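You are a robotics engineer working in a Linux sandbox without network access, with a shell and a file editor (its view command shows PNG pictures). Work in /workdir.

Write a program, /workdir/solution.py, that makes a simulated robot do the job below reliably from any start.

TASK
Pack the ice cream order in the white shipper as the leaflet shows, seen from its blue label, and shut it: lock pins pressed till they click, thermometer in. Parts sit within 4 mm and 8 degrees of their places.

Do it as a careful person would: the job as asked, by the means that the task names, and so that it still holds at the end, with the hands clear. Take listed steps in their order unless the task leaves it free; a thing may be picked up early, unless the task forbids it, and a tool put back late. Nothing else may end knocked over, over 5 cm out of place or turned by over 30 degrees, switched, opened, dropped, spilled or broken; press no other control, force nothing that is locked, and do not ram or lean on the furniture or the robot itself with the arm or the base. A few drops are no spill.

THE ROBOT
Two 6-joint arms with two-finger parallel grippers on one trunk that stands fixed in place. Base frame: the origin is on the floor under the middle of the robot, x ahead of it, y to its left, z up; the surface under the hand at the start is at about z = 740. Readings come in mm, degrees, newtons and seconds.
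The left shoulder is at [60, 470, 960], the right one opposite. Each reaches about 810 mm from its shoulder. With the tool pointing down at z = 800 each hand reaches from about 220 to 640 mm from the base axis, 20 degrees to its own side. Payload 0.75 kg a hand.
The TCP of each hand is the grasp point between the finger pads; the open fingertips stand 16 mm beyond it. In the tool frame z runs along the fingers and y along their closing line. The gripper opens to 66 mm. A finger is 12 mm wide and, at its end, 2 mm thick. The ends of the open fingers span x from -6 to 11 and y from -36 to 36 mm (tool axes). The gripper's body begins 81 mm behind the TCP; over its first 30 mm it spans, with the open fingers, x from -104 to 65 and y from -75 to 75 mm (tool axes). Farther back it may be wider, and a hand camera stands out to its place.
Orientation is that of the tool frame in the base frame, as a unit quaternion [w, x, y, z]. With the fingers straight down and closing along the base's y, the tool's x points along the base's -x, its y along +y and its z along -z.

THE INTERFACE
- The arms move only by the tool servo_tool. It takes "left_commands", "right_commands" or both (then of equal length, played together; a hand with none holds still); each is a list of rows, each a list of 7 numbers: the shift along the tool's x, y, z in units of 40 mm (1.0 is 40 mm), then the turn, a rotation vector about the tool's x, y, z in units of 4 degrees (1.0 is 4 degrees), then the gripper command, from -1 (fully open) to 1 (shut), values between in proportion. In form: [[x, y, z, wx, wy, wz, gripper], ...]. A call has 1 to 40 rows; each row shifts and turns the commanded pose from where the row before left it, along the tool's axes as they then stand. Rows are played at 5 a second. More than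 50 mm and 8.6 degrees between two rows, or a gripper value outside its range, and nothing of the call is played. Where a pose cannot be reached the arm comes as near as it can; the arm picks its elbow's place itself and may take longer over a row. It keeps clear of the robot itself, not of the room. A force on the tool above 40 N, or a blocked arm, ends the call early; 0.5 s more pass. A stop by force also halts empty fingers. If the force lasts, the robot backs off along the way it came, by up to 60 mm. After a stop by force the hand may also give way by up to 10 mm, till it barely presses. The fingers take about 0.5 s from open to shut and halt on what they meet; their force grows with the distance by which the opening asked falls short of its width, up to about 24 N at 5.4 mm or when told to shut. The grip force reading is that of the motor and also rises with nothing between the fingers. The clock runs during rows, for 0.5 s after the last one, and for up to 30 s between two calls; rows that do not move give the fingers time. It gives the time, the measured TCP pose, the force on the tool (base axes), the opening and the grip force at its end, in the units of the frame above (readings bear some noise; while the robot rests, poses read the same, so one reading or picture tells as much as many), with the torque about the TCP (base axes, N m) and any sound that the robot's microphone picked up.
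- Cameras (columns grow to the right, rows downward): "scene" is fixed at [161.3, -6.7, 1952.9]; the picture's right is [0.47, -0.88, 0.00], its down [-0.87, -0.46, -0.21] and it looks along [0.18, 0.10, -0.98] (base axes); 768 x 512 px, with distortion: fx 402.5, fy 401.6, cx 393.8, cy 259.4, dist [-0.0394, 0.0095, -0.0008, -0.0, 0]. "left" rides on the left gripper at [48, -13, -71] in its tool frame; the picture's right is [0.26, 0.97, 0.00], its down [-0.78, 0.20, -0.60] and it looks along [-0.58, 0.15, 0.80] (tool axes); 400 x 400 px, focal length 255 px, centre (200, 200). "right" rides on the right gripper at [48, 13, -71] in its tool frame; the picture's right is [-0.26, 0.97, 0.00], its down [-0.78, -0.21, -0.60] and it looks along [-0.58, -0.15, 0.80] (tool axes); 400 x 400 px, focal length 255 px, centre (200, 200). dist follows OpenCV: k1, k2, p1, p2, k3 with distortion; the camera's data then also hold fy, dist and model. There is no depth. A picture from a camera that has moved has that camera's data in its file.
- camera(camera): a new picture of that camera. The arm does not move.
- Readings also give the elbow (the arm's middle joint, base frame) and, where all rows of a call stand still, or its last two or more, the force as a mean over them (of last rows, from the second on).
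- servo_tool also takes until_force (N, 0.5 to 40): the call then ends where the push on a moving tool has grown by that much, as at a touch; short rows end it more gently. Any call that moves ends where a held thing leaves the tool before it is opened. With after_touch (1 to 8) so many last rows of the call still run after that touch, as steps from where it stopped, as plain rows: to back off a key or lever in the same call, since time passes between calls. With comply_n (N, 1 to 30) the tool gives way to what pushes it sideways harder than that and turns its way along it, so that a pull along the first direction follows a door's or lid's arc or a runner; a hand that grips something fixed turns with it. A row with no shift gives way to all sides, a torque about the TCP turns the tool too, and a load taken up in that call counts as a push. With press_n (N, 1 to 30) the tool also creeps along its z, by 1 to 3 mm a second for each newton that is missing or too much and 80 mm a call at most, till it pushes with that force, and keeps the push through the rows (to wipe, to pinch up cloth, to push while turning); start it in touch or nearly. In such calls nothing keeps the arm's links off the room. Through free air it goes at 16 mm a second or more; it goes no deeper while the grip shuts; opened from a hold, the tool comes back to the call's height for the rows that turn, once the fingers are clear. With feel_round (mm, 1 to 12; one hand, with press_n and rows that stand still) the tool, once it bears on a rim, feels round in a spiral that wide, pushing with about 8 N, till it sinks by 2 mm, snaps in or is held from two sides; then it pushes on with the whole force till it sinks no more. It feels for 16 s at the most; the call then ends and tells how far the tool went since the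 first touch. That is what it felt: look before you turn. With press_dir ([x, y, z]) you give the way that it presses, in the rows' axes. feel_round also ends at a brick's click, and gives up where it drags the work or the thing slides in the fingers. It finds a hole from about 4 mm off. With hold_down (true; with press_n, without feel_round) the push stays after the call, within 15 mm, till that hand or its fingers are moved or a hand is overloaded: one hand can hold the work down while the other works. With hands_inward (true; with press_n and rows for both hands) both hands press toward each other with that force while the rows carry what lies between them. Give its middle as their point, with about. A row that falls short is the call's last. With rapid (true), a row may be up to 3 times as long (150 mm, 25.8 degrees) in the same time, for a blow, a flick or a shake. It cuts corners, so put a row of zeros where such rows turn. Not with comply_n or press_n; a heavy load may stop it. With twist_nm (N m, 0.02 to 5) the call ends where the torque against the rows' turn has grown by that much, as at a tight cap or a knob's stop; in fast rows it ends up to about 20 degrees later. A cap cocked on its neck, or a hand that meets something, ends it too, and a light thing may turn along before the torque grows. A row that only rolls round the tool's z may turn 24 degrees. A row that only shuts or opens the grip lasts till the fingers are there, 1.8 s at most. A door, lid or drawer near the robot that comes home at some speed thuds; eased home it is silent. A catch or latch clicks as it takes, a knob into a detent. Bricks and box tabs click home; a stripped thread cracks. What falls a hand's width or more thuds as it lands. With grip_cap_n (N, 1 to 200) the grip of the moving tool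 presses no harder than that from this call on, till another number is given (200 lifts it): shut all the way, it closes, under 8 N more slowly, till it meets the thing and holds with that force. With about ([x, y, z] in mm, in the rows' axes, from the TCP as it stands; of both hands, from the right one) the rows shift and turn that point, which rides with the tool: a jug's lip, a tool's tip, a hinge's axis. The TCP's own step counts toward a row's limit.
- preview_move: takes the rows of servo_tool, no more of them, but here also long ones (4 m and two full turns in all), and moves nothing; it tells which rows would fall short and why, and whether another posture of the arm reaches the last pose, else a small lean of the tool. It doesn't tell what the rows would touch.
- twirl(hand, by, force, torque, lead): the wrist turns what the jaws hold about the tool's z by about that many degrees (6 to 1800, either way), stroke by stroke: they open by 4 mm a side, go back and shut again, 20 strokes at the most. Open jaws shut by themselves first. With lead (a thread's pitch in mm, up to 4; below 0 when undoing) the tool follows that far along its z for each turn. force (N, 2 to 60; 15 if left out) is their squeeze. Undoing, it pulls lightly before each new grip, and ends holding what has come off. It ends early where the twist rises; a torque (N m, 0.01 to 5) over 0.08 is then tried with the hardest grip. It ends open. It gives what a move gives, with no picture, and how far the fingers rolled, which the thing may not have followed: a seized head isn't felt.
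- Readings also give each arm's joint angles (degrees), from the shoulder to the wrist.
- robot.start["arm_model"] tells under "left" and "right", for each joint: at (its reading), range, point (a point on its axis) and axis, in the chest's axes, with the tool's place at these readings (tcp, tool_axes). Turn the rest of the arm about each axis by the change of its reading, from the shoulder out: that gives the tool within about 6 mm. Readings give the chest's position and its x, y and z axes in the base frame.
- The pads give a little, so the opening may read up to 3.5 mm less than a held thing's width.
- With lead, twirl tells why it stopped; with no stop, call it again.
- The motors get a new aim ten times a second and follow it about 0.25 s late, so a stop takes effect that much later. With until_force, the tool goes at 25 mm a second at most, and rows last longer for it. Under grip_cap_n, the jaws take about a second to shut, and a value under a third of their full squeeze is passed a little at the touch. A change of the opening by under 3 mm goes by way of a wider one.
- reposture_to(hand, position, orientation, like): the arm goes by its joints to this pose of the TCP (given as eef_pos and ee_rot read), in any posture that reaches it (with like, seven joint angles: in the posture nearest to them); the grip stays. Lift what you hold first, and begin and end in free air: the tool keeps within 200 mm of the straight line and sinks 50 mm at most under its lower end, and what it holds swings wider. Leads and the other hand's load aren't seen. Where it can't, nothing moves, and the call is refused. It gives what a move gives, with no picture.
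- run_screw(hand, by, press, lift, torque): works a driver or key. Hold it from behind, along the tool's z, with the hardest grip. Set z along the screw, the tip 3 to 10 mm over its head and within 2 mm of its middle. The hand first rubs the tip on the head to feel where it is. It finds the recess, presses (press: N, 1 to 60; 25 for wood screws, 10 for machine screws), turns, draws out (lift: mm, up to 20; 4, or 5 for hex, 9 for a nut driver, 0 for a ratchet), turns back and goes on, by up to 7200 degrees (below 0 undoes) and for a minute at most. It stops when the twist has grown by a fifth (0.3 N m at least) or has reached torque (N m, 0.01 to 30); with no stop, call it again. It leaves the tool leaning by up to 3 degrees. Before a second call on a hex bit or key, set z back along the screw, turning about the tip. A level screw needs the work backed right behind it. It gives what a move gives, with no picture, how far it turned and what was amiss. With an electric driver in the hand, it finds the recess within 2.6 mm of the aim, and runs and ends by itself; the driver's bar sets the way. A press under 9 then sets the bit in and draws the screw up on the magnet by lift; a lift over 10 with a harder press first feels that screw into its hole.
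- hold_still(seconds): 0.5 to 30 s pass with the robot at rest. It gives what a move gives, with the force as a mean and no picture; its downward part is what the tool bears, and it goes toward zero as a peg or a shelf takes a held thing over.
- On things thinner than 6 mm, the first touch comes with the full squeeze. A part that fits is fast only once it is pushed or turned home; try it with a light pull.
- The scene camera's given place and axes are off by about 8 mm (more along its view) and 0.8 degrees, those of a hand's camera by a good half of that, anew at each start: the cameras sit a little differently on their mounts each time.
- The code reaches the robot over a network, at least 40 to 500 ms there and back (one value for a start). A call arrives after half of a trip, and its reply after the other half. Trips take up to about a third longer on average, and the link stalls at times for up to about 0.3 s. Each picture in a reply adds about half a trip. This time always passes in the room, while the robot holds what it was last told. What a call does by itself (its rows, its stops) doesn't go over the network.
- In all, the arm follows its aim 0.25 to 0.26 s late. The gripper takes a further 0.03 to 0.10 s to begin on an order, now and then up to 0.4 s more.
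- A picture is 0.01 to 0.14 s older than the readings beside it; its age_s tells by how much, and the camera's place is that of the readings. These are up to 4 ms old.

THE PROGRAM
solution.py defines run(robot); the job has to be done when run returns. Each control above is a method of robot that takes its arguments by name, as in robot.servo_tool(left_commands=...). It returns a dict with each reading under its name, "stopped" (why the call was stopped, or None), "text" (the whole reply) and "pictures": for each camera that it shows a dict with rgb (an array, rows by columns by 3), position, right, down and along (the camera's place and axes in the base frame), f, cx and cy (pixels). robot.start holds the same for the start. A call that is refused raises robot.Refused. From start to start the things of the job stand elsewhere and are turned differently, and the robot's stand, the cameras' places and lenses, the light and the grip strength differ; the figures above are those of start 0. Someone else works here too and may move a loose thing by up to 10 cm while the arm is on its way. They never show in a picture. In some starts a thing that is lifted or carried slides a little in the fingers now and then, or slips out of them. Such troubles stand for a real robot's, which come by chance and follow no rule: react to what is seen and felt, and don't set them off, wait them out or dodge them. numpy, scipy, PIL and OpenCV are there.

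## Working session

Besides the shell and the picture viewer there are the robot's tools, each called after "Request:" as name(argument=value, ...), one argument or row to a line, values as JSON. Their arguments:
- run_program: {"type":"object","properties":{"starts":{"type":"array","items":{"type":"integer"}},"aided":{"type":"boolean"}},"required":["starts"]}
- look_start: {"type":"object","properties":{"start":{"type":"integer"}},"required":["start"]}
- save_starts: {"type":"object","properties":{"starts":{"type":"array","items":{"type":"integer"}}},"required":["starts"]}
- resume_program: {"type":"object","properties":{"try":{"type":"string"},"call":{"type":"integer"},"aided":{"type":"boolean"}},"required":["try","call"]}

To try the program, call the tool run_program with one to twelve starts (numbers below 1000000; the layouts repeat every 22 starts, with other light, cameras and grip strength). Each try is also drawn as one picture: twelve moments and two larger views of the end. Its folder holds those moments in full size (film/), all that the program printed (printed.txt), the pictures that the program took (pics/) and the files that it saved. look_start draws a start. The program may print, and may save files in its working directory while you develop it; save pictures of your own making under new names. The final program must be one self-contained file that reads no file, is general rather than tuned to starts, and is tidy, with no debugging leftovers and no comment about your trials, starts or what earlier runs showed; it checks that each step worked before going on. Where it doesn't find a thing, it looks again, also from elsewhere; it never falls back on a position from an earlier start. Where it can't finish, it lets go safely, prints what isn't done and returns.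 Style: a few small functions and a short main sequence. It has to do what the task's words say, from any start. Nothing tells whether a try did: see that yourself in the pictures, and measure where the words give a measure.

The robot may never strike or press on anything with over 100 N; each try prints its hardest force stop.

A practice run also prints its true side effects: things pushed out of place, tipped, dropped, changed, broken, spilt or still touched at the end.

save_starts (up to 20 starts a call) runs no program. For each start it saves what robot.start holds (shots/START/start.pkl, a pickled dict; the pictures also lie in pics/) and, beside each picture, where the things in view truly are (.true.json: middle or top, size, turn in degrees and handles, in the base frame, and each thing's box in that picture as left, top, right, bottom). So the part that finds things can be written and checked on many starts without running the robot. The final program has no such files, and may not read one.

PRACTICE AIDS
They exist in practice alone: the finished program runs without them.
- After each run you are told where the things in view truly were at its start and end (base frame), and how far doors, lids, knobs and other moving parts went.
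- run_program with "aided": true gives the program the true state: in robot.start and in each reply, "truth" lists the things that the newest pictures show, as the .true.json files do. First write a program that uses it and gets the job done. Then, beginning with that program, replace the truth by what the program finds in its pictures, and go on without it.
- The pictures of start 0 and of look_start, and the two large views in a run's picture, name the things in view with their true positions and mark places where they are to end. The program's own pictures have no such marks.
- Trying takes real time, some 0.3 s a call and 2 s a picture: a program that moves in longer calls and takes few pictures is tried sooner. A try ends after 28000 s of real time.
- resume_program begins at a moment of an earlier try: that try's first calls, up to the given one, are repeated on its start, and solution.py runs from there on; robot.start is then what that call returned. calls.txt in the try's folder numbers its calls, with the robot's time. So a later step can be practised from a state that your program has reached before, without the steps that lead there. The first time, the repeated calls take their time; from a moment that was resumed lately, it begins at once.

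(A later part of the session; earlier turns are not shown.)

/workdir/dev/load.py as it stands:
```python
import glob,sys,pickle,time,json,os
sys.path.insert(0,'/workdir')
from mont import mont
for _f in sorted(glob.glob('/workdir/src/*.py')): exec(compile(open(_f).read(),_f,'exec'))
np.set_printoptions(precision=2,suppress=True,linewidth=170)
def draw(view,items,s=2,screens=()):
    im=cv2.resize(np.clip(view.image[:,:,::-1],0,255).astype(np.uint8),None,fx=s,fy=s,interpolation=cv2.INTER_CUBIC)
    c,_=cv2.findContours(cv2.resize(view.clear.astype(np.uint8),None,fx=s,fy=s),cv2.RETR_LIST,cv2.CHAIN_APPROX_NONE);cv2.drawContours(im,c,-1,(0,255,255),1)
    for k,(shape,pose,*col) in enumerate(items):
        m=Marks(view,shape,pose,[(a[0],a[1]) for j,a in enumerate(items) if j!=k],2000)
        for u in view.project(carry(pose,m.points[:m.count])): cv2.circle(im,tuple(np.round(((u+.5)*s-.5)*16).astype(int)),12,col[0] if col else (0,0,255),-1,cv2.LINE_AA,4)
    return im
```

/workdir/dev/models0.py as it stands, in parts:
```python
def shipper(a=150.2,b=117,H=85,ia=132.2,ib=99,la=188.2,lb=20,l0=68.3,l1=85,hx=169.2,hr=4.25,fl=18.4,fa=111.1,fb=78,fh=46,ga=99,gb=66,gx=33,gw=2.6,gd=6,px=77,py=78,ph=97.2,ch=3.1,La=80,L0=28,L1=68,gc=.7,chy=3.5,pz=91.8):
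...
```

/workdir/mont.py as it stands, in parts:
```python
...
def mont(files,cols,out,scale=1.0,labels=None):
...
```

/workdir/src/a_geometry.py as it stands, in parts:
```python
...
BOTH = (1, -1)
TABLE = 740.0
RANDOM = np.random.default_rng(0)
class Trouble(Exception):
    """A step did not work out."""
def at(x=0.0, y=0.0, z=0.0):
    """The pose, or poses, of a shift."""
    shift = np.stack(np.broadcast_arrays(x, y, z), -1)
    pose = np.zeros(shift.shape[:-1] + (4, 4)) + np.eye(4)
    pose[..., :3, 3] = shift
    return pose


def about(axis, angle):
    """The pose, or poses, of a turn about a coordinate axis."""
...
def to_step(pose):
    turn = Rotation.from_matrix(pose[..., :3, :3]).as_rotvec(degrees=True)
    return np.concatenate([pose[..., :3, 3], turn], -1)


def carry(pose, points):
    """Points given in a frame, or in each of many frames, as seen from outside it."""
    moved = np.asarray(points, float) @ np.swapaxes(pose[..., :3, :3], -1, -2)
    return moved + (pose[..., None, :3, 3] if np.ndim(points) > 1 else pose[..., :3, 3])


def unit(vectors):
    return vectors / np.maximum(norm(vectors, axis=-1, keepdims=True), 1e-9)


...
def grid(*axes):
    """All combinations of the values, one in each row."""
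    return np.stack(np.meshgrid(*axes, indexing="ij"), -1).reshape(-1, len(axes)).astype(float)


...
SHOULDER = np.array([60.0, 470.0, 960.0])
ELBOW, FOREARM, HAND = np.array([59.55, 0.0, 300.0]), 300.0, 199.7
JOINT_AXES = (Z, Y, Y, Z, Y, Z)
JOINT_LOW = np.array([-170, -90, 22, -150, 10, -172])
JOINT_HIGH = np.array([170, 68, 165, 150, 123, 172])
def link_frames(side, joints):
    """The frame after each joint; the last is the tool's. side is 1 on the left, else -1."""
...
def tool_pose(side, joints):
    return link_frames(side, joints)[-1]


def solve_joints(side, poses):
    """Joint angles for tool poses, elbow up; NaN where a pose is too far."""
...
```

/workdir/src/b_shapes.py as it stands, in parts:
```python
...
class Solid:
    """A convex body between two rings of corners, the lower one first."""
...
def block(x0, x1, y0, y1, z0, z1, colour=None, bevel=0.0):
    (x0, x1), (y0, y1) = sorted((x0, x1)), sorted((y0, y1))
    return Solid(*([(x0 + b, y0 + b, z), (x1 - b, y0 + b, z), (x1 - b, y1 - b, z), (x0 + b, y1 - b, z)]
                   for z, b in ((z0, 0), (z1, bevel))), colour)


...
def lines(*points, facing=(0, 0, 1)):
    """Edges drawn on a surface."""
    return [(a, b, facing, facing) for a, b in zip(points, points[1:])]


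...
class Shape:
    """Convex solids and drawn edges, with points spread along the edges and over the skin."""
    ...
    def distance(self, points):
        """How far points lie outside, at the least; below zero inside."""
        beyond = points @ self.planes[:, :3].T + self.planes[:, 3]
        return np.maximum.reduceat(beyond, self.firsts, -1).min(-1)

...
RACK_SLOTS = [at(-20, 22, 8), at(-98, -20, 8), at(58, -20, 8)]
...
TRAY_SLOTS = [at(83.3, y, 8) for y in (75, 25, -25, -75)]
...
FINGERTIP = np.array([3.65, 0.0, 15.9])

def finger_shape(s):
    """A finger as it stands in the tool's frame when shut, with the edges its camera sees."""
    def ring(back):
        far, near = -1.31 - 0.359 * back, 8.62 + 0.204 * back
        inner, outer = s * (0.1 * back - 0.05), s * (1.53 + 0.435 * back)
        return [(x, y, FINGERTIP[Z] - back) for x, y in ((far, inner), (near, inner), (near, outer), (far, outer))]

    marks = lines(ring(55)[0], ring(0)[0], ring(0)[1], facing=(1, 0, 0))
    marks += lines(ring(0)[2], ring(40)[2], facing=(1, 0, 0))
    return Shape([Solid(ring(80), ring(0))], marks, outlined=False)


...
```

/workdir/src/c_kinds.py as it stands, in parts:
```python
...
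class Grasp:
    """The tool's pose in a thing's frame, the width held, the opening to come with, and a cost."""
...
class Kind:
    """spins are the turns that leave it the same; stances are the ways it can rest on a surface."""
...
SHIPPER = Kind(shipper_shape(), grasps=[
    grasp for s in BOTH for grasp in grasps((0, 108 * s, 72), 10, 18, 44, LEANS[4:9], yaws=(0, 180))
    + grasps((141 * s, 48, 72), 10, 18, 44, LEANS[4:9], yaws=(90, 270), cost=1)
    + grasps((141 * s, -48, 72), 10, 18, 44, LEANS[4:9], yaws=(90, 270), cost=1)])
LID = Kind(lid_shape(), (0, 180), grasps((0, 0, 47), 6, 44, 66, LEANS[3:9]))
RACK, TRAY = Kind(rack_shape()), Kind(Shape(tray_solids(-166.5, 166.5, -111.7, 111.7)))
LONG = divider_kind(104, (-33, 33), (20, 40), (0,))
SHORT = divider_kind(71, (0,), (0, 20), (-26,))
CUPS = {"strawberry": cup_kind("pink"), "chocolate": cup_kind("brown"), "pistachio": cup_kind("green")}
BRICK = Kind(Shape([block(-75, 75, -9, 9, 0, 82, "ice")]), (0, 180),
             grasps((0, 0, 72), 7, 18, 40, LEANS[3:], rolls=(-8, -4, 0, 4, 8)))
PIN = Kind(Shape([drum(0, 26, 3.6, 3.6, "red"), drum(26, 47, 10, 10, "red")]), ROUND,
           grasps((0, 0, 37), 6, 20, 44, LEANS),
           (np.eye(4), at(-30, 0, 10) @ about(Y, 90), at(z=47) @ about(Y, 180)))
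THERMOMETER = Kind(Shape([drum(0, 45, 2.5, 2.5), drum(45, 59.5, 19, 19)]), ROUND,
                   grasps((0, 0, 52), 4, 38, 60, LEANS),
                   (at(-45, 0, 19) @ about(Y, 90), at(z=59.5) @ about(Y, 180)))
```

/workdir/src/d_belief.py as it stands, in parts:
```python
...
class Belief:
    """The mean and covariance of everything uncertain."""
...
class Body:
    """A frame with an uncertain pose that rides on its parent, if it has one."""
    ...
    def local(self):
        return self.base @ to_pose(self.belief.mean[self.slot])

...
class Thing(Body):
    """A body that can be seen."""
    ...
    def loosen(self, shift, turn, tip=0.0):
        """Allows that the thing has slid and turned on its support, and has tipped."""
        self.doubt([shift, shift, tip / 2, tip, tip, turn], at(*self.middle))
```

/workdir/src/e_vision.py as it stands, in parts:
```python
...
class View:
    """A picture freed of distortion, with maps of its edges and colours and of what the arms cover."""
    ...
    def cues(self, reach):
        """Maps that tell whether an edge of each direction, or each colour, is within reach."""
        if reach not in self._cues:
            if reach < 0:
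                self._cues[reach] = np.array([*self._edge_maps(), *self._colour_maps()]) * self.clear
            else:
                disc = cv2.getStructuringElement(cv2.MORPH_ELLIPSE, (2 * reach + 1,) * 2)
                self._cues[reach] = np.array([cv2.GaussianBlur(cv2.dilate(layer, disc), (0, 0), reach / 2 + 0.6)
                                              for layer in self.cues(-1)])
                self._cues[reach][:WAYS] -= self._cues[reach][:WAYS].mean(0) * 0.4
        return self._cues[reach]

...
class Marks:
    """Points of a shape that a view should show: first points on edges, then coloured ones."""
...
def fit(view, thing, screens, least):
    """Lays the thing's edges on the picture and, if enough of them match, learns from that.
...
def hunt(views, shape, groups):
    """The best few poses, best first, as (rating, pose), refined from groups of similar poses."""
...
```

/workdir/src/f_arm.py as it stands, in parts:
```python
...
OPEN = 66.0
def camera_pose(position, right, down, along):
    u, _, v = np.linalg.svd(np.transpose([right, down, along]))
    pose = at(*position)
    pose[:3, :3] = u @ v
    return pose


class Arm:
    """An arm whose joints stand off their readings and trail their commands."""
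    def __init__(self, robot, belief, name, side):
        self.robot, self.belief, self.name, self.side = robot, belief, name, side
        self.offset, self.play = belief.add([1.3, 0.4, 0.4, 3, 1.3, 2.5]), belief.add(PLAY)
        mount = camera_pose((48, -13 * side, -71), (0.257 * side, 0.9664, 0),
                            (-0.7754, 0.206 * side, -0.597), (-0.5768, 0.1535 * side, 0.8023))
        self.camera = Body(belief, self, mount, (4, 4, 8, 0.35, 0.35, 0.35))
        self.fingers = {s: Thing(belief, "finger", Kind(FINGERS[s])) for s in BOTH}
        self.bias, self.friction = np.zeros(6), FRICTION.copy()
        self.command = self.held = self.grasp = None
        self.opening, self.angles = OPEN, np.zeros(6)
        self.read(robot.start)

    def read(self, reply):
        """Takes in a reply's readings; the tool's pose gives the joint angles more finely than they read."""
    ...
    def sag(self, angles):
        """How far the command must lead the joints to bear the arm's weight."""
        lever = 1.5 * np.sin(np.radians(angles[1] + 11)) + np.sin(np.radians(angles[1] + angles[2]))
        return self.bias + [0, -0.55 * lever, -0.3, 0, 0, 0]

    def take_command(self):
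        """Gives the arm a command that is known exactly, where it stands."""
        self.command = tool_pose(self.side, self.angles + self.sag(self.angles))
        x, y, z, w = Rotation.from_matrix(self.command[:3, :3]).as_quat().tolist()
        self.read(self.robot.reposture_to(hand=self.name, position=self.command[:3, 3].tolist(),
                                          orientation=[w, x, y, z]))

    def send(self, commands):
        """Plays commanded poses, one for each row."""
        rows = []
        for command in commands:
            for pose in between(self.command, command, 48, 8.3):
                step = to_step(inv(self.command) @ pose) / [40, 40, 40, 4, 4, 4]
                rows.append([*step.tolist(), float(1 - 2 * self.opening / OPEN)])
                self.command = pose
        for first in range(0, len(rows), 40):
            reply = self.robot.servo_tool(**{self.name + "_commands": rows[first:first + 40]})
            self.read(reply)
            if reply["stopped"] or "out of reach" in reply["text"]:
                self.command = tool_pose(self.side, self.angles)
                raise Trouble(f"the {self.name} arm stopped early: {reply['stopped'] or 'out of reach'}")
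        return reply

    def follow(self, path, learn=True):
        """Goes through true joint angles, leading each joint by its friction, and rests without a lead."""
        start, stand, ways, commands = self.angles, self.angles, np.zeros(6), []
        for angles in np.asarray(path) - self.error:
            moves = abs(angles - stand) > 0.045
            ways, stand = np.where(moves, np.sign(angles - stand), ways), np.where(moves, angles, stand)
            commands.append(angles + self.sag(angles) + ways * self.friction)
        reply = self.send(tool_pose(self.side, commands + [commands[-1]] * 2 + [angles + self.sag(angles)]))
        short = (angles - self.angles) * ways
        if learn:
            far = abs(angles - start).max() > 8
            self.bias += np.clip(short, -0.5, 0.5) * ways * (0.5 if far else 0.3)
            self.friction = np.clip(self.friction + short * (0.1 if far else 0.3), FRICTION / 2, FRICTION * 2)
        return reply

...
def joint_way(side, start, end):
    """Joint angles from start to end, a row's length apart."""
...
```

```bash
cd /workdir; python - <<'E'
import re
def sub(f,a,b):
    s=open(f).read();assert a in s,(f,a);open(f,'w').write(s.replace(a,b))
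sub('src/e_vision.py',"""                                              for layer in self.cues(-1)])
""","""                                              for layer in self.cues(-1)]) * self.clear
""")
sub('src/a_geometry.py',"[-170, -90, 22,","[-170, -90, 25,")
s=open('src/b_shapes.py').read()
s=s[:s.index('def finger_shape')]+'''def finger_ring(s, back, width):
    """A finger's cross-section, so far back from its tip, in the tool's frame."""
    far, near = -1.31 - 0.359 * back, 8.62 + 0.204 * back
    inner, outer = s * (width / 2 - 0.05 + 0.1 * back), s * (width / 2 + 1.53 + 0.435 * back)
    return [(x, y, FINGERTIP[Z] - back) for x, y in ((far, inner), (near, inner), (near, outer), (far, outer))]


def fingers_shape(width):
    """Both fingers with the edges that their own camera sees."""
    solids, marks = [], []
    for s in BOTH:
        tip = finger_ring(s, 0, width)
        solids.append(Solid(finger_ring(s, 55, width), tip, "dark"))
        marks += lines(finger_ring(s, 55, width)[0], tip[0], tip[1], facing=(1, 0, 0))
        marks += lines(tip[2], finger_ring(s, 40, width)[2], facing=(1, 0, 0))
    return Shape(solids, marks, outlined=False)


def finger_points(width):
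    rings = np.array([finger_ring(s, back, width) for s in BOTH for back in (0, 3, 7, 12, 18, 26, 36, 48, 64, 85)])
    return np.vstack([*rings, rings[:, :2].mean(1), rings[:, 2:].mean(1)])


def joined(parts):
    """One shape made of several, each given with its pose."""
    return Shape([Solid(*np.split(carry(pose, solid.corners), 2), solid.colour)
                  for shape, pose in parts for solid in shape.solids])


FINGERS = {s: Shape([Solid(finger_ring(s, 80, 0), finger_ring(s, 0, 0))]) for s in BOTH}
PALM = Shape([block(-104, 65, -75, 75, -135, -81)])
PALM_POINTS = grid(np.linspace(-104, 65, 8), np.linspace(-75, 75, 7), [-81])
LINKS = {1: Shape([block(-35, 85, -50, 50, 0, 335)]), 2: Shape([block(-35, 35, -45, 45, -30, 330)]),
         4: Shape([block(-35, 35, -40, 40, -30, 70)])}


'''
open('src/b_shapes.py','w').write(s)
sub('src/f_arm.py','''        self.fingers = {s: Thing(belief, "finger", Kind(FINGERS[s])) for s in BOTH}
''','')
sub('src/f_arm.py','self.command = self.held = self.grasp = None','self.other = self.command = self.held = self.grasp = None')
sub('src/f_arm.py','''            self.read(reply)
            if reply''','''            self.read(reply)
            self.other.read(reply)
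            if reply''')
sub('src/f_arm.py','''        short = (angles - self.angles) * ways
''','''        short = (angles - self.angles) * ways
        MOVES.append((self.side, learn, start, angles, self.angles, ways, self.sag(angles), self.friction))  #D
''')
sub('src/c_kinds.py','at(-45, 0, 19)','at(-52, 0, 19)');sub('src/c_kinds.py','at(-30, 0, 10)','at(-36, 0, 10)')
E
cat > src/g_world.py <<'E'
# ---------------------------------------------------------------- the table and what is on it

class Terrain:
    """A map of the heights of shapes on the table."""
    CORNER, SIZE = np.array([100, -900]), np.array([900, 2000])

    def __init__(self, parts):
        heights = np.zeros(self.SIZE[::-1], np.uint8)
        solids = [carry(pose, solid.corners) for shape, pose in parts for solid in shape.solids]
        for corners in sorted(solids, key=lambda corners: corners[:, Z].max()):
            outline = cv2.convexHull((corners[:, :2] - self.CORNER).round().astype(np.int32))
            cv2.fillConvexPoly(heights, outline, int(np.clip(corners[:, Z].max() - TABLE + 0.5, 0, 255)))
        self.grown = {0: heights}

    def height(self, points, margin=0):
        """The greatest height within the margin of each point."""
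        if margin not in self.grown:
            disc = cv2.getStructuringElement(cv2.MORPH_ELLIPSE, (2 * margin + 1,) * 2)
            self.grown[margin] = cv2.dilate(self.grown[0], disc)
        x, y = np.moveaxis(np.clip(points[..., :2] - self.CORNER + 0.5, 0, self.SIZE - 1).astype(int), -1, 0)
        return TABLE + self.grown[margin][y, x]

    def gap(self, points, margin):
        """How far each set of points stays above everything within the margin."""
        return (points[..., Z] - self.height(points, margin)).min(-1)


MATCH = 0.55


class World:
    def __init__(self, robot):
        self.robot, self.belief, self.things = robot, Belief(), []
        self.left, self.right = self.arms = [Arm(robot, self.belief, *arm) for arm in (("left", 1), ("right", -1))]
        self.left.other, self.right.other = self.right, self.left
        picture = robot.start["pictures"]["scene"]
        stand = camera_pose(*(picture[key] for key in ("position", "right", "down", "along")))
        self.scene = Body(self.belief, None, stand, (8, 8, 18, 0.7, 0.7, 0.7))
        self.shipper, self.lid = self.add("shipper", SHIPPER), self.add("lid", LID)
        self.rack, self.tray = self.add("divider rack", RACK), self.add("brick tray", TRAY)
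        self.dividers = [self.add("long divider", LONG)] + [self.add("short divider", SHORT) for _ in BOTH]
        self.bricks = [self.add("ice brick", BRICK) for _ in TRAY_SLOTS]
        self.cups = [self.add(flavour + " cup", kind) for flavour, kind in CUPS.items() for _ in BOTH]
        self.pins = [self.add("lock pin", PIN) for _ in BOTH]
        self.thermometer = self.add("thermometer", THERMOMETER)
        self.room = None

    def add(self, name, kind):
        self.things.append(Thing(self.belief, name, kind))
        return self.things[-1]

    def parts(self, *but):
        return [(thing.shape, thing.pose) for thing in self.things if thing.found and thing not in but]

    def terrain(self, *but):
        return Terrain(self.parts(self.left.held, self.right.held, *but))

    def picture(self, arm=None, masked=True):
        """A view from an arm's camera, or else from the scene camera."""
        name, camera = (arm.name, arm.camera) if arm else ("scene", self.scene)
        screens = arm.parts()[:2] + arm.other.parts() if arm else self.left.parts() + self.right.parts()
        return View(self.robot.camera(camera=name)["pictures"][name], camera, screens * masked)

    def match(self, view, thing):
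        """Fits one thing; tells whether it is there, or None if it is not in view."""
        share = fit(view, thing, self.parts(thing), MATCH)
        view.matches[thing] = None if share is None else bool(share >= MATCH)
        view.shares = getattr(view, "shares", []) + [(thing, share)]  #D
        return view.matches[thing]

    def look(self, arm=None):
        """Takes a picture and fits all that it shows, the most telling things first."""
        view = self.picture(arm)
        counts = {thing: Marks(view, thing.shape, thing.pose, []).count for thing in self.things if thing.found}
        for thing in sorted(counts, key=lambda thing: (thing.parent in self.arms, -counts[thing])):
            if counts[thing] >= 12:
                self.match(view, thing)
        seen(self, view)  #D
        return view


E
cat > src/h_moves.py <<'E'
# ---------------------------------------------------------------- getting about

def strain(arm, joints):
    """A cost for postures that grows toward the arm's limits and is infinite beyond them."""
    angles = joints - arm.error
    cost = (np.square(np.maximum(45 - angles[..., 2], 0) / 14) + np.square(np.maximum(30 - angles[..., 4], 0) / 12)
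            + np.square(angles[..., 3] / 90) + np.square(angles[..., 5] / 150))
    return np.where(((angles > JOINT_LOW) & (angles < JOINT_HIGH)).all(-1), cost, np.inf)


def raised(arm, pose, height):
    """The pose lifted by a height, and drawn toward the shoulder as far as the arm's length asks."""
    pose = at(z=height) @ pose
    wrist = carry(pose, [0, 0, -HAND]) - SHOULDER * [1, arm.side, 1]
    excess = norm(wrist[:2]) - np.sqrt(600.5 ** 2 - wrist[Z] ** 2)
    return at(*-unit(wrist[:2]) * max(excess, 0)) @ pose


def hand_points(arm):
    """Points all over the hand and what it holds, in the tool's frame."""
    points = [finger_points(max(arm.width, arm.opening)), PALM_POINTS]
    if arm.held:
        points.append(carry(arm.held.local, arm.held.shape.points[::5]))
    return np.vstack(points)


def elbow_room(arm, joints):
    """How far the arm keeps from the other one in each posture."""
    frames = link_frames(arm.side, joints)
    points = np.concatenate([carry(frames[-1], hand_points(arm)[::3]), carry(frames[-1], PALM.corners),
                             carry(frames[2], LINKS[2].points[::20])], -2)
    others = arm.other.parts() + [(thing.shape, thing.pose) for thing in [arm.other.held] if thing]
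    return np.min([shape.distance(carry(inv(pose), points.reshape(-1, 3))).reshape(len(joints), -1).min(1)
                   for shape, pose in others], 0)


def way_to(world, arm, goal):
    """Joint angles up from where the hand is, over everything, and down to a pose."""
    terrain, points = world.terrain(), hand_points(arm)
    for level in TABLE + np.arange(20, 300, 15):
        up, down = (solve_joints(arm.side, np.array([raised(arm, end, height) for height in climb(
            level - carry(end, points)[:, Z].min())])) for end in (arm.pose, goal))
        over = joint_way(arm.side, up[-1], down[-1])
        if terrain.gap(carry(tool_pose(arm.side, np.vstack([up[-1], over])), points), 22).min() > 20:
            return np.vstack([up, over, down[::-1]])
    raise Trouble(f"the {arm.name} arm has no free way")


def climb(height):
    """Heights for the rows of a rise that begins gently."""
    heights = [0.0]
    while heights[-1] < height:
        heights.append(min(heights[-1] + min(5 + 0.6 * heights[-1], 25), height))
    return heights


def travel(world, arm, goal):
    """Takes the hand to a pose; the other arm steps back first if it is in the way."""
    path = way_to(world, arm, goal)
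    if elbow_room(arm, path).min() < 45 and not arm.other.held:
        step_back(world, arm.other)
    arm.follow(path)


def step_back(world, arm):
    arm.follow(way_to(world, arm, at(330, 450 * arm.side, 980) @ about(Y, 180)))


def park(world, arm):
    """Swings the arm off the table, where it hides nothing from the scene camera."""
    arm.follow(way_to(world, arm, at(20, 250 * arm.side, 1020) @ about(Z, -100 * arm.side) @ about(Y, 180)))


def viewpoint(world, arm, point, distance, dislike):
    """A free pose from which the arm's camera sees the point; dislike rates sight lines and postures."""
    yaw, pitch, roll, far = RANDOM.uniform([-180, -30, -20, 0.9], [180, 60, 20, 2.2], (4000, 4)).T
    turns = about(Z, yaw) @ about(X, roll) @ about(Y, 180 - pitch)
    eye = arm.camera.local[:3, 3]
    sights = carry(turns, unit([5, 0, 70] - eye))
    poses = at(*(point - sights * far[:, None] * distance - carry(turns, eye)).T) @ turns
    joints = solve_joints(arm.side, poses)
    costs = strain(arm, joints) / 3 + np.nan_to_num(
        4 * abs(far - 1) + dislike(sights, joints) + abs(joints - arm.joints).max(1) / 120)
    best = np.argsort(costs)[:min(300, np.isfinite(costs).sum())]
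    terrain, points = world.terrain(), carry(poses[best], hand_points(arm))
    rays = point - sights[best, None] * np.arange(50, 250, 8)[:, None]
    best = best[(terrain.gap(points, 22) > 25) & (points[..., X].min(1) > 150) & (terrain.gap(rays, 8) > 0)]
    for k in best:
        if elbow_room(arm, joints[k:k + 1]) > 60:
            return poses[k]
    return None


def from_above(sights, joints):
    return 8 * (1 + sights[:, Z])


def look_at(world, arm, point, distance=250, dislike=from_above):
    """A view of a point from a good place, or None if the arm has no such place."""
    pose = viewpoint(world, arm, point, distance, dislike)
    if pose is None:
        return None
    if not arm.held:
        arm.opening = OPEN
    travel(world, arm, pose)
    return world.look(arm)


E
cat > src/i_find.py <<'E'
# ---------------------------------------------------------------- finding things

AREA = (np.array([210.0, -720.0]), np.array([810.0, 880.0]))


def resting_poses(terrain, stance, yaws, area, tile, stride):
    """Groups of poses, tile by tile and yaw by yaw, in which a thing may rest in an area."""
    steps = grid(*[np.arange(0, tile, stride)] * 2)
    for corner in grid(*(np.arange(low, high, tile) for low, high in zip(*area))):
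        spots = corner + steps
        heights = terrain.height(spots)
        for yaw in yaws:
            yield at(*spots.T, heights) @ about(Z, yaw) @ stance


def find_furniture(world, view):
    """Finds the shipper, the lid and the two trays, with what stands in their slots."""
    for thing, load, slots in ((world.lid, [], []), (world.shipper, [], []),
                               (world.rack, world.dividers, RACK_SLOTS), (world.tray, world.bricks, TRAY_SLOTS)):
        shape = joined([(thing.shape, np.eye(4))] + [(part.shape, slot) for part, slot in zip(load, slots)])
        groups = resting_poses(Terrain([]), np.eye(4), range(0, 360 if load else 180, 12), AREA, 315, 15)
        rating, pose = hunt([view], shape, groups)[0]
        note("furniture", thing.name, rating, to_step(pose))  #D
        thing.put(pose)
        thing.loosen(25, 3)
        for part, slot in zip(load, slots):
            part.put(pose @ slot, thing)
            part.loosen(0.5, 0.3)
        for part in [thing] + load:
            part.found = True
        own, thing.shape = thing.shape, shape
        fit(view, thing, [], 0.3)
        thing.shape = own


def calibrate(world, arm, points):
    """Learns the errors of an arm and its camera from views of the points in varied postures."""
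    fingers, views, postures = Thing(world.belief, "fingers", Kind(fingers_shape(arm.width))), [], []
    fingers.put(arm.pose, arm)

    def sameness(sights, joints):
        return from_above(sights, joints) / 2 + sum(
            3 * np.exp(-norm((joints - other)[:, 3:] / [25, 25, 70], axis=1)) for other in postures)

    for point in points:
        pose = viewpoint(world, arm, point, 380, sameness)
        if pose is not None:
            travel(world, arm, pose)
            if len(views) < 2:
                share = fit(world.picture(arm, masked=False), fingers, [], MATCH)
                note("fingers", share, world.belief.mean[arm.camera.slot])  #D
            views.append(world.look(arm))
            postures.append(arm.joints)
            note("offset", world.belief.mean[arm.offset], np.sqrt(np.diag(world.belief.cov))[arm.offset])  #D
    return views


def survey(world):
    for arm in world.arms:
        arm.take_command()
        park(world, arm)
    scene = world.picture()
    find_furniture(world, scene)
    rack, tray = world.rack.pose, world.tray.pose
    views = calibrate(world, world.left, [world.shipper.middle, world.lid.middle, world.shipper.middle,
                                          *carry(rack, [(130, 0, 0), (-50, 0, 0), (-230, 0, 0)])])[-3:]
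    step_back(world, world.left)
    views += calibrate(world, world.right, carry(tray, [(50, 100, 40), (50, 0, 40), (0, 200, 40), (-100, 80, 0),
                                                        (-100, -150, 0), (100, -200, 0)]))[-3:]
    scene.pose = world.scene.pose
    return [scene] + views


E
cat > src/z_main.py <<'E'
def run(robot):
    robot = Logged(robot)  #D
    world = World(robot)
    robot.world = world  #D
    views = survey(world)
    keep_views(world, views)  #D
    report(world)  #D
    world.left.opening = 20
    for yaw in (0, 90):
        travel(world, world.left, at(400, 150, 940) @ about(Z, yaw) @ about(Y, 180))
        look_at(world, world.right, world.left.pose[:3, 3] + [0, 0, 60], 300, lambda s, j: 8 * abs(s[:, Z] + .1))
    step_back(world, world.right)
    p = world.rack.pose[:3, 3] + [480, 330, 160]
    look_at(world, world.left, p, 380, lambda s, j: 10 * norm(s - [.85, 0, -.5], axis=1))
    finish(world)  #D
E
cat > dev/hooks.py <<'E'


# ---- development hooks
import pickle, time, os, traceback
np.set_printoptions(precision=2, suppress=True, linewidth=190)
MOVES = []
_LOG = {"t": 0, "calls": 0, "pic": 0, "t0": time.time(), "file": None}


def note(*a):
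    a = [round(float(v), 2) if isinstance(v, (float, np.floating)) else v for v in a]
    print(f"[{_LOG['calls']} {_LOG['t']:.0f}s]", *a, file=_LOG["file"], flush=True)


def _bodies(w): return w.things + [w.scene, w.left.camera, w.right.camera, w.left, w.right]


def snapshot(w):
    B = _bodies(w); ix = lambda b: None if b is None else B.index(b)
    return dict(mean=w.belief.mean.copy(), cov=w.belief.cov.copy(), room=w.room,
                things=[(t.base, ix(t.parent), t.found, getattr(t, "home", None) and t.home.key) for t in w.things], scene=w.scene.base,
                arms=[dict(bias=a.bias.copy(), friction=a.friction.copy(), command=a.command, opening=a.opening, angles=a.angles, width=a.width,
                           held=ix(a.held), grasp=a.grasp and vars(a.grasp)) for a in w.arms])


def restore(w, s):
    B = _bodies(w); w.belief.mean, w.belief.cov, w.room, w.scene.base = s["mean"].copy(), s["cov"].copy(), s["room"], s["scene"]
    for t, (base, p, f, h) in zip(w.things, s["things"]):
        t.base, t.parent, t.found = base, None if p is None else B[p], f
        t.home = None if h is None else [q for q in w.seats if q.key == h][0]
    for a, d in zip(w.arms, s["arms"]):
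        vars(a).update(d); a.held = None if d["held"] is None else B[d["held"]]; a.grasp = d["grasp"] and Grasp(**d["grasp"])


class Logged:
    def __init__(s, robot):
        s.robot, s.start, s.Refused, s.world, s.truth = robot, robot.start, robot.Refused, None, robot.start.get("truth")
        os.makedirs("d", exist_ok=True); _LOG["file"] = open("notes.txt", "w")
        pickle.dump(dict(robot.start), open("d/start.pkl", "wb"))

    def __getattr__(s, name):
        def call(**kw):
            _LOG["calls"] += 1
            r = getattr(s.robot, name)(**kw); _LOG["t"] = r.get("time", _LOG["t"]); s.truth = r.get("truth") or s.truth
            if name == "camera":
                _LOG["pic"] = _LOG["calls"]
                pickle.dump(dict(cam=kw["camera"], pic=r["pictures"][kw["camera"]], state=snapshot(s.world), truth=s.truth), open(f"d/{_LOG['calls']}.pkl", "wb"))
            elif name != "preview_move":
                odd = {k: v for k, v in r.items() if not k.startswith(("left_", "right_", "chest")) and k not in ("text", "time", "pictures", "truth") and v is not None}
                if odd: note("REPLY", name, odd)
            return r
        return call


def tag(w, t): return t.name[:2] + t.name.split()[-1][:2] * (" " in t.name) + str(w.things.index(t))


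def seen(w, view):
    note("look", "L" if view.camera is w.left.camera else "R" if view.camera is w.right.camera else "S",
         " ".join(f"{tag(w, t)}:{s * 100:.0f}{'!' * (not view.matches[t])}" for t, s in getattr(view, "shares", []) if s is not None))
    s = snapshot(w); s["cov"] = s["cov"][:1, :1]
    pickle.dump(s, open(f"d/{_LOG['pic']}.after.pkl", "wb")); view.number = _LOG["pic"]


def checkpoint(w, what):
    note("CHECKPOINT", what); pickle.dump(snapshot(w), open(f"d/cp{_LOG['calls']}.pkl", "wb"))


def keep_views(w, views): pickle.dump([(getattr(v, "number", None), v.pose) for v in views], open("d/views.pkl", "wb")); checkpoint(w, "views")


def report(w):
    for t in w.things:
        c = [q for q in w.robot.truth or [] if all(k in q["name"] for k in t.name.split())]
        if c and t.found:
            q = min(c, key=lambda q: norm(q["centre"] - t.middle))
            note("truth", tag(w, t), t.middle - q["centre"], (to_step(t.pose)[5] - q["yaw"] + 90) % 180 - 90)


def finish(w):
    pickle.dump(MOVES, open("d/moves.pkl", "wb")); note("END real", round(time.time() - _LOG["t0"]), "cpu", round(time.process_time()))
E
cat > build.sh <<'E'
#!/bin/bash
# ./build.sh        -> solution.py with development hooks (notes.txt, d/ snapshots)
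# ./build.sh final  -> clean solution.py (lines ending in #D dropped)
cd /workdir
if [ "$1" = final ]; then cat src/*.py | grep -v '#D$' > solution.py; else cat src/*.py dev/hooks.py > solution.py; echo "RESUME = '$1'" >> solution.py; fi
python -c "import ast;ast.parse(open('solution.py').read())" && wc -l solution.py
E
chmod +x build.sh; ./build.sh
cat >> dev/load.py <<'E'
exec(open('/workdir/dev/hooks.py').read())
class Fake:
    def __init__(s,run):
        s.dir=glob.glob(f'/workdir/runs/{run}')[0];s.start=pickle.load(open(s.dir+'/d/start.pkl','rb'));s.truth=s.start.get('truth')
    def camera(s,camera): return {'pictures':{camera:s.pic}}
def seen(w,view): print(" ".join(f"{tag(w, t)}:{s * 100:.0f}" for t, s in getattr(view, "shares", []) if s is not None))
def load(run,n,after=False):
    r=Fake(run);w=World(r);e=pickle.load(open(f'{r.dir}/d/{n}.pkl','rb'));r.pic=e['pic'];r.truth=e['truth'];f=f'{r.dir}/d/{n}.after.pkl'
    restore(w,pickle.load(open(f,'rb')) if after and os.path.exists(f) else e['state'])
    return w,{'left':w.left,'right':w.right,'scene':None}[e['cam']]
def loadcp(run,n):
    r=Fake(run);w=World(r);restore(w,pickle.load(open(f'{r.dir}/d/cp{n}.pkl','rb')));return w
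def numbers(run): return sorted(int(os.path.basename(f)[:-4]) for f in glob.glob(f'/workdir/runs/{run}/d/[0-9]*.pkl') if 'after' not in f)
E
cat > dev/v.py <<'E'
# usage: v.py RUN "n n n" [cols] [scale]   overlays after the fit -> tmp/a.png (RUN:n picks another run; nb = before fit; nr = raw)
exec(open('/workdir/dev/load.py').read())
run=sys.argv[1];ns=sys.argv[2].split() if sys.argv[2]!='all' else [str(n) for n in numbers(run)];ims=[]
for n in ns:
    if ':' in n: run,n=n.split(':')
    w,arm=load(run,n.rstrip('br'),n[-1]!='b');v=w.picture(arm);im=draw(v,w.parts() if n[-1]!='r' else [])
    ims.append(im[::-1,::-1].copy() if arm else cv2.resize(im,(1200,800))[:,200:1000].copy())
mont(ims,int(sys.argv[3]) if len(sys.argv)>3 else 4,'/workdir/tmp/a.png',float(sys.argv[4])/2 if len(sys.argv)>4 else .5,ns)
E
cat > dev/ed.py <<'E'
def sub(f,a,b):
    import glob
    f=glob.glob(f'/workdir/src/{f}_*.py')[0] if len(f)==1 else f
    s=open(f).read();assert s.count(a)==1,(f,s.count(a),a);open(f,'w').write(s.replace(a,b))
E
```

```text
1200 solution.py
```

Request:
run_program(
  starts=[1],
  aided=true,
)

```text
start 1: the program ran to its end; ended at 105 s after 43 calls; force stops 0; side effects: none; picture: runs/009_start1/film.png
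truly, at the start (base frame, mm): insulated shipper middle [669.0, 174.0, 788.0], turned 0.0 degrees; shipper lid middle [477.0, 559.0, 768.0], turned 172.0 degrees; slim ice brick middle [599.0, -40.0, 789.0], turned 0.0 degrees; slim ice brick middle [599.0, -90.0, 789.0], turned 0.0 degrees; slim ice brick middle [599.0, -140.0, 789.0], turned 0.0 degrees; slim ice brick middle [599.0, -190.0, 789.0], turned 0.0 degrees; strawberry ice cream cup middle [373.0, -178.0, 774.0], turned -26.0 degrees; strawberry ice cream cup middle [462.0, -146.0, 774.0], turned -175.0 degrees; chocolate ice cream cup middle [561.0, -291.0, 766.0], turned -83.0 degrees; chocolate ice cream cup middle [469.0, -40.0, 774.0], turned -90.0 degrees; pistachio ice cream cup middle [391.0, -40.0, 774.0], turned -40.0 degrees; pistachio ice cream cup middle [472.0, -315.0, 766.0], turned -87.0 degrees; long card divider middle [406.0, 240.0, 768.0], turned -90.0 degrees; short card divider middle [364.0, 318.0, 768.0], turned -90.0 degrees; short card divider middle [364.0, 162.0, 768.0], turned -90.0 degrees; dial thermometer middle [331.0, 297.0, 760.0], turned -90.0 degrees
truly, at the end (base frame, mm): insulated shipper middle [669.0, 174.0, 788.0], turned 0.0 degrees; shipper lid middle [477.0, 559.0, 768.0], turned 172.0 degrees; slim ice brick middle [599.0, -40.0, 789.0], turned 0.0 degrees; slim ice brick middle [599.0, -90.0, 789.0], turned 0.0 degrees; slim ice brick middle [599.0, -140.0, 789.0], turned 0.0 degrees; slim ice brick middle [599.0, -190.0, 789.0], turned 0.0 degrees; strawberry ice cream cup middle [373.0, -178.0, 774.0], turned -26.0 degrees; strawberry ice cream cup middle [462.0, -146.0, 774.0], turned -175.0 degrees; chocolate ice cream cup middle [561.0,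 -291.0, 766.0], turned -83.0 degrees; chocolate ice cream cup middle [469.0, -40.0, 774.0], turned -90.0 degrees; pistachio ice cream cup middle [391.0, -40.0, 774.0], turned -40.0 degrees; pistachio ice cream cup middle [472.0, -315.0, 766.0], turned -87.0 degrees; long card divider middle [406.0, 240.0, 768.0], turned -90.0 degrees; short card divider middle [364.0, 318.0, 768.0], turned -90.0 degrees; short card divider middle [364.0, 162.0, 768.0], turned -90.0 degrees; dial thermometer middle [331.0, 297.0, 760.0], turned -90.0 degrees
```

```bash
cd /workdir; cat runs/009_start1/notes.txt; python dev/v.py 009_start1 all 6 0.8
```

```text
[2 5s] REPLY servo_tool {"left joints allow a turn about the tool's z of": [170.0, -170.0]}
[4 11s] REPLY servo_tool {"right joints allow a turn about the tool's z of": [170.0, -170.0]}
[5 11s] furniture lid 0.51 [459.1  559.85 740.     0.     0.   172.77]
[5 11s] furniture shipper 0.45 [663.45 179.5  740.     0.     0.     1.57]
[5 11s] furniture divider rack 0.45 [380.42 217.89 740.     0.     0.   -88.83]
[5 11s] furniture brick tray 0.46 [ 515.03 -113.37  740.      0.      0.      0.7 ]
[6 24s] REPLY servo_tool {"left joints allow a turn about the tool's z of": [100.0, -240.0]}
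[7 24s] fingers 1.0 [ 4.83  0.8   2.6  -0.31 -0.11  0.09]
[8 24s] look L sh0:92 brtr3:68 icbr7:99 icbr8:100 icbr9:100 icbr10:95 dira2:66
[8 24s] offset [-0.12 -0.05 -0.02  0.47 -1.28 -1.43] [0.68 0.21 0.34 0.3  0.29 0.76]
[9 30s] REPLY servo_tool {"left joints allow a turn about the tool's z of": [180.0, -160.0]}
[10 30s] fingers 0.99 [ 4.79  0.65  2.69 -0.38 -0.11  0.07]
[11 30s] look L li1:98 sh0:95
[11 30s] offset [-0.61 -0.4   0.61  0.56 -1.81 -2.05] [0.51 0.15 0.24 0.1  0.16 0.17]
[12 35s] REPLY servo_tool {"left joints allow a turn about the tool's z of": [270.0, -80.0]}
[13 35s] look L sh0:93 dira2:97 li1:96 lodi4:97
[13 35s] offset [-0.53 -0.37  0.59  0.53 -1.93 -2.  ] [0.49 0.12 0.2  0.07 0.11 0.14]
[14 39s] REPLY servo_tool {"left joints allow a turn about the tool's z of": [310.0, -30.0]}
[15 39s] look L dira2:88 li1:99 sh0:84 brtr3:88 lodi4:94 shdi6:96 shdi5:95
[15 39s] offset [-0.65 -0.28  0.38  0.44 -1.81 -1.89] [0.49 0.09 0.14 0.05 0.09 0.12]
[16 43s] REPLY servo_tool {"left joints allow a turn about the tool's z of": [340.0, -10.0]}
[17 43s] look L dira2:92 lodi4:94 shdi6:96 li1:85 shdi5:91 sh0:69
[17 43s] offset [-0.67 -0.3   0.39  0.48 -1.84 -1.96] [0.48 0.09 0.13 0.04 0.08 0.11]
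[18 49s] REPLY servo_tool {"left joints allow a turn about the tool's z of": [180.0, -160.0]}
[19 49s] look L li1:99 sh0:84 dira2:88 shdi5:85 lodi4:100
[19 49s] offset [-0.78 -0.28  0.38  0.49 -1.79 -1.94] [0.47 0.08 0.12 0.04 0.07 0.1 ]
[20 52s] REPLY servo_tool {"left joints allow a turn about the tool's z of": [180.0, -170.0]}
[21 57s] REPLY servo_tool {"right joints allow a turn about the tool's z of": [110.0, -230.0]}
[22 57s] fingers 0.98 [ 1.59 -1.25  5.24 -0.55  0.03 -0.53]
[23 57s] look R sh0:82 brtr3:58 icbr8:85 icbr9:84 icbr7:84 icbr10:69
[23 57s] offset [ 1.28  0.14 -0.45 -3.4  -2.24  3.4 ] [0.13 0.22 0.32 0.23 0.25 0.34]
[24 60s] REPLY servo_tool {"right joints allow a turn about the tool's z of": [140.0, -210.0]}
[25 60s] fingers 0.99 [ 1.6  -1.67  5.39 -0.81  0.02 -0.53]
[26 60s] look R brtr3:71 sh0:55! icbr7:62 icbr8:80 icbr10:87 icbr9:94
[26 60s] offset [ 1.22  0.48 -0.69 -3.5  -2.33  3.39] [0.1  0.18 0.28 0.15 0.18 0.24]
[27 68s] REPLY servo_tool {"right joints allow a turn about the tool's z of": [310.0, -30.0]}
[28 68s] look R sh0:88 dira2:80 brtr3:54! shdi6:88 li1:98 icbr7:65 icbr8:44! lodi4:79 shdi5:57
[28 68s] offset [ 1.45  0.36 -0.56 -3.78 -2.25  3.81] [0.07 0.16 0.27 0.08 0.13 0.15]
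[29 70s] REPLY servo_tool {"right joints allow a turn about the tool's z of": [300.0, -40.0]}
[30 70s] look R dira2:80 brtr3:66 shdi6:99 lodi4:93 sh0:40!
[30 70s] offset [ 1.46  0.42 -0.67 -3.79 -2.23  3.86] [0.07 0.13 0.22 0.07 0.11 0.13]
[31 75s] REPLY servo_tool {"right joints allow a turn about the tool's z of": [250.0, -90.0]}
[32 75s] look R dira2:64 brtr3:50! sh0:81 icbr10:65 lodi4:71 shdi6:81 icbr7:82 shdi5:71 li1:33! icbr9:49! icbr8:68
[32 75s] offset [ 1.59  0.29 -0.4  -3.94 -2.28  4.09] [0.05 0.12 0.2  0.05 0.1  0.1 ]
[33 79s] REPLY servo_tool {"right joints allow a turn about the tool's z of": [330.0, -20.0]}
[34 79s] look R brtr3:65 icbr10:14! dira2:44! icbr9:14! icbr8:4! sh0:44! icbr7:11!
[34 79s] offset [ 1.65  0.06 -0.08 -3.9  -2.25  4.24] [0.05 0.11 0.18 0.05 0.1  0.1 ]
[34 79s] CHECKPOINT views
[34 79s] truth sh0 [4.58 0.07 0.5 ] 0.34
[34 79s] truth li1 [ 3.99  0.51 -0.  ] -0.39
[34 79s] truth lodi4 [ 4.76 -0.28  0.  ] 0.08
[34 79s] truth shdi5 [ 4.47 -0.11 -0.  ] 0.08
[34 79s] truth shdi6 [ 4.74 -0.28  0.  ] 0.14
[34 79s] truth icbr7 [5.09 0.67 0.  ] 0.15
[34 79s] truth icbr8 [4.44 0.73 0.  ] 0.03
[34 79s] truth icbr9 [4.04 1.05 0.  ] -0.09
[34 79s] truth icbr10 [4.39 1.27 0.  ] -0.24
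[35 83s] REPLY servo_tool {"left joints allow a turn about the tool's z of": [220.0, -130.0]}
[36 88s] REPLY servo_tool {"right joints allow a turn about the tool's z of": [280.0, -70.0]}
[37 88s] look R li1:75 shdi5:92
[38 92s] REPLY servo_tool {"left joints allow a turn about the tool's z of": [310.0, -40.0]}
[39 94s] REPLY servo_tool {"right joints allow a turn about the tool's z of": [270.0, -70.0]}
[40 94s] look R li1:88 dira2:60 sh0:95 shdi5:96
[41 100s] REPLY servo_tool {"right joints allow a turn about the tool's z of": [170.0, -170.0]}
[42 105s] REPLY servo_tool {"left joints allow a turn about the tool's z of": [180.0, -170.0]}
[43 105s] look L 
[43 105s] END real 91 cpu 12
```

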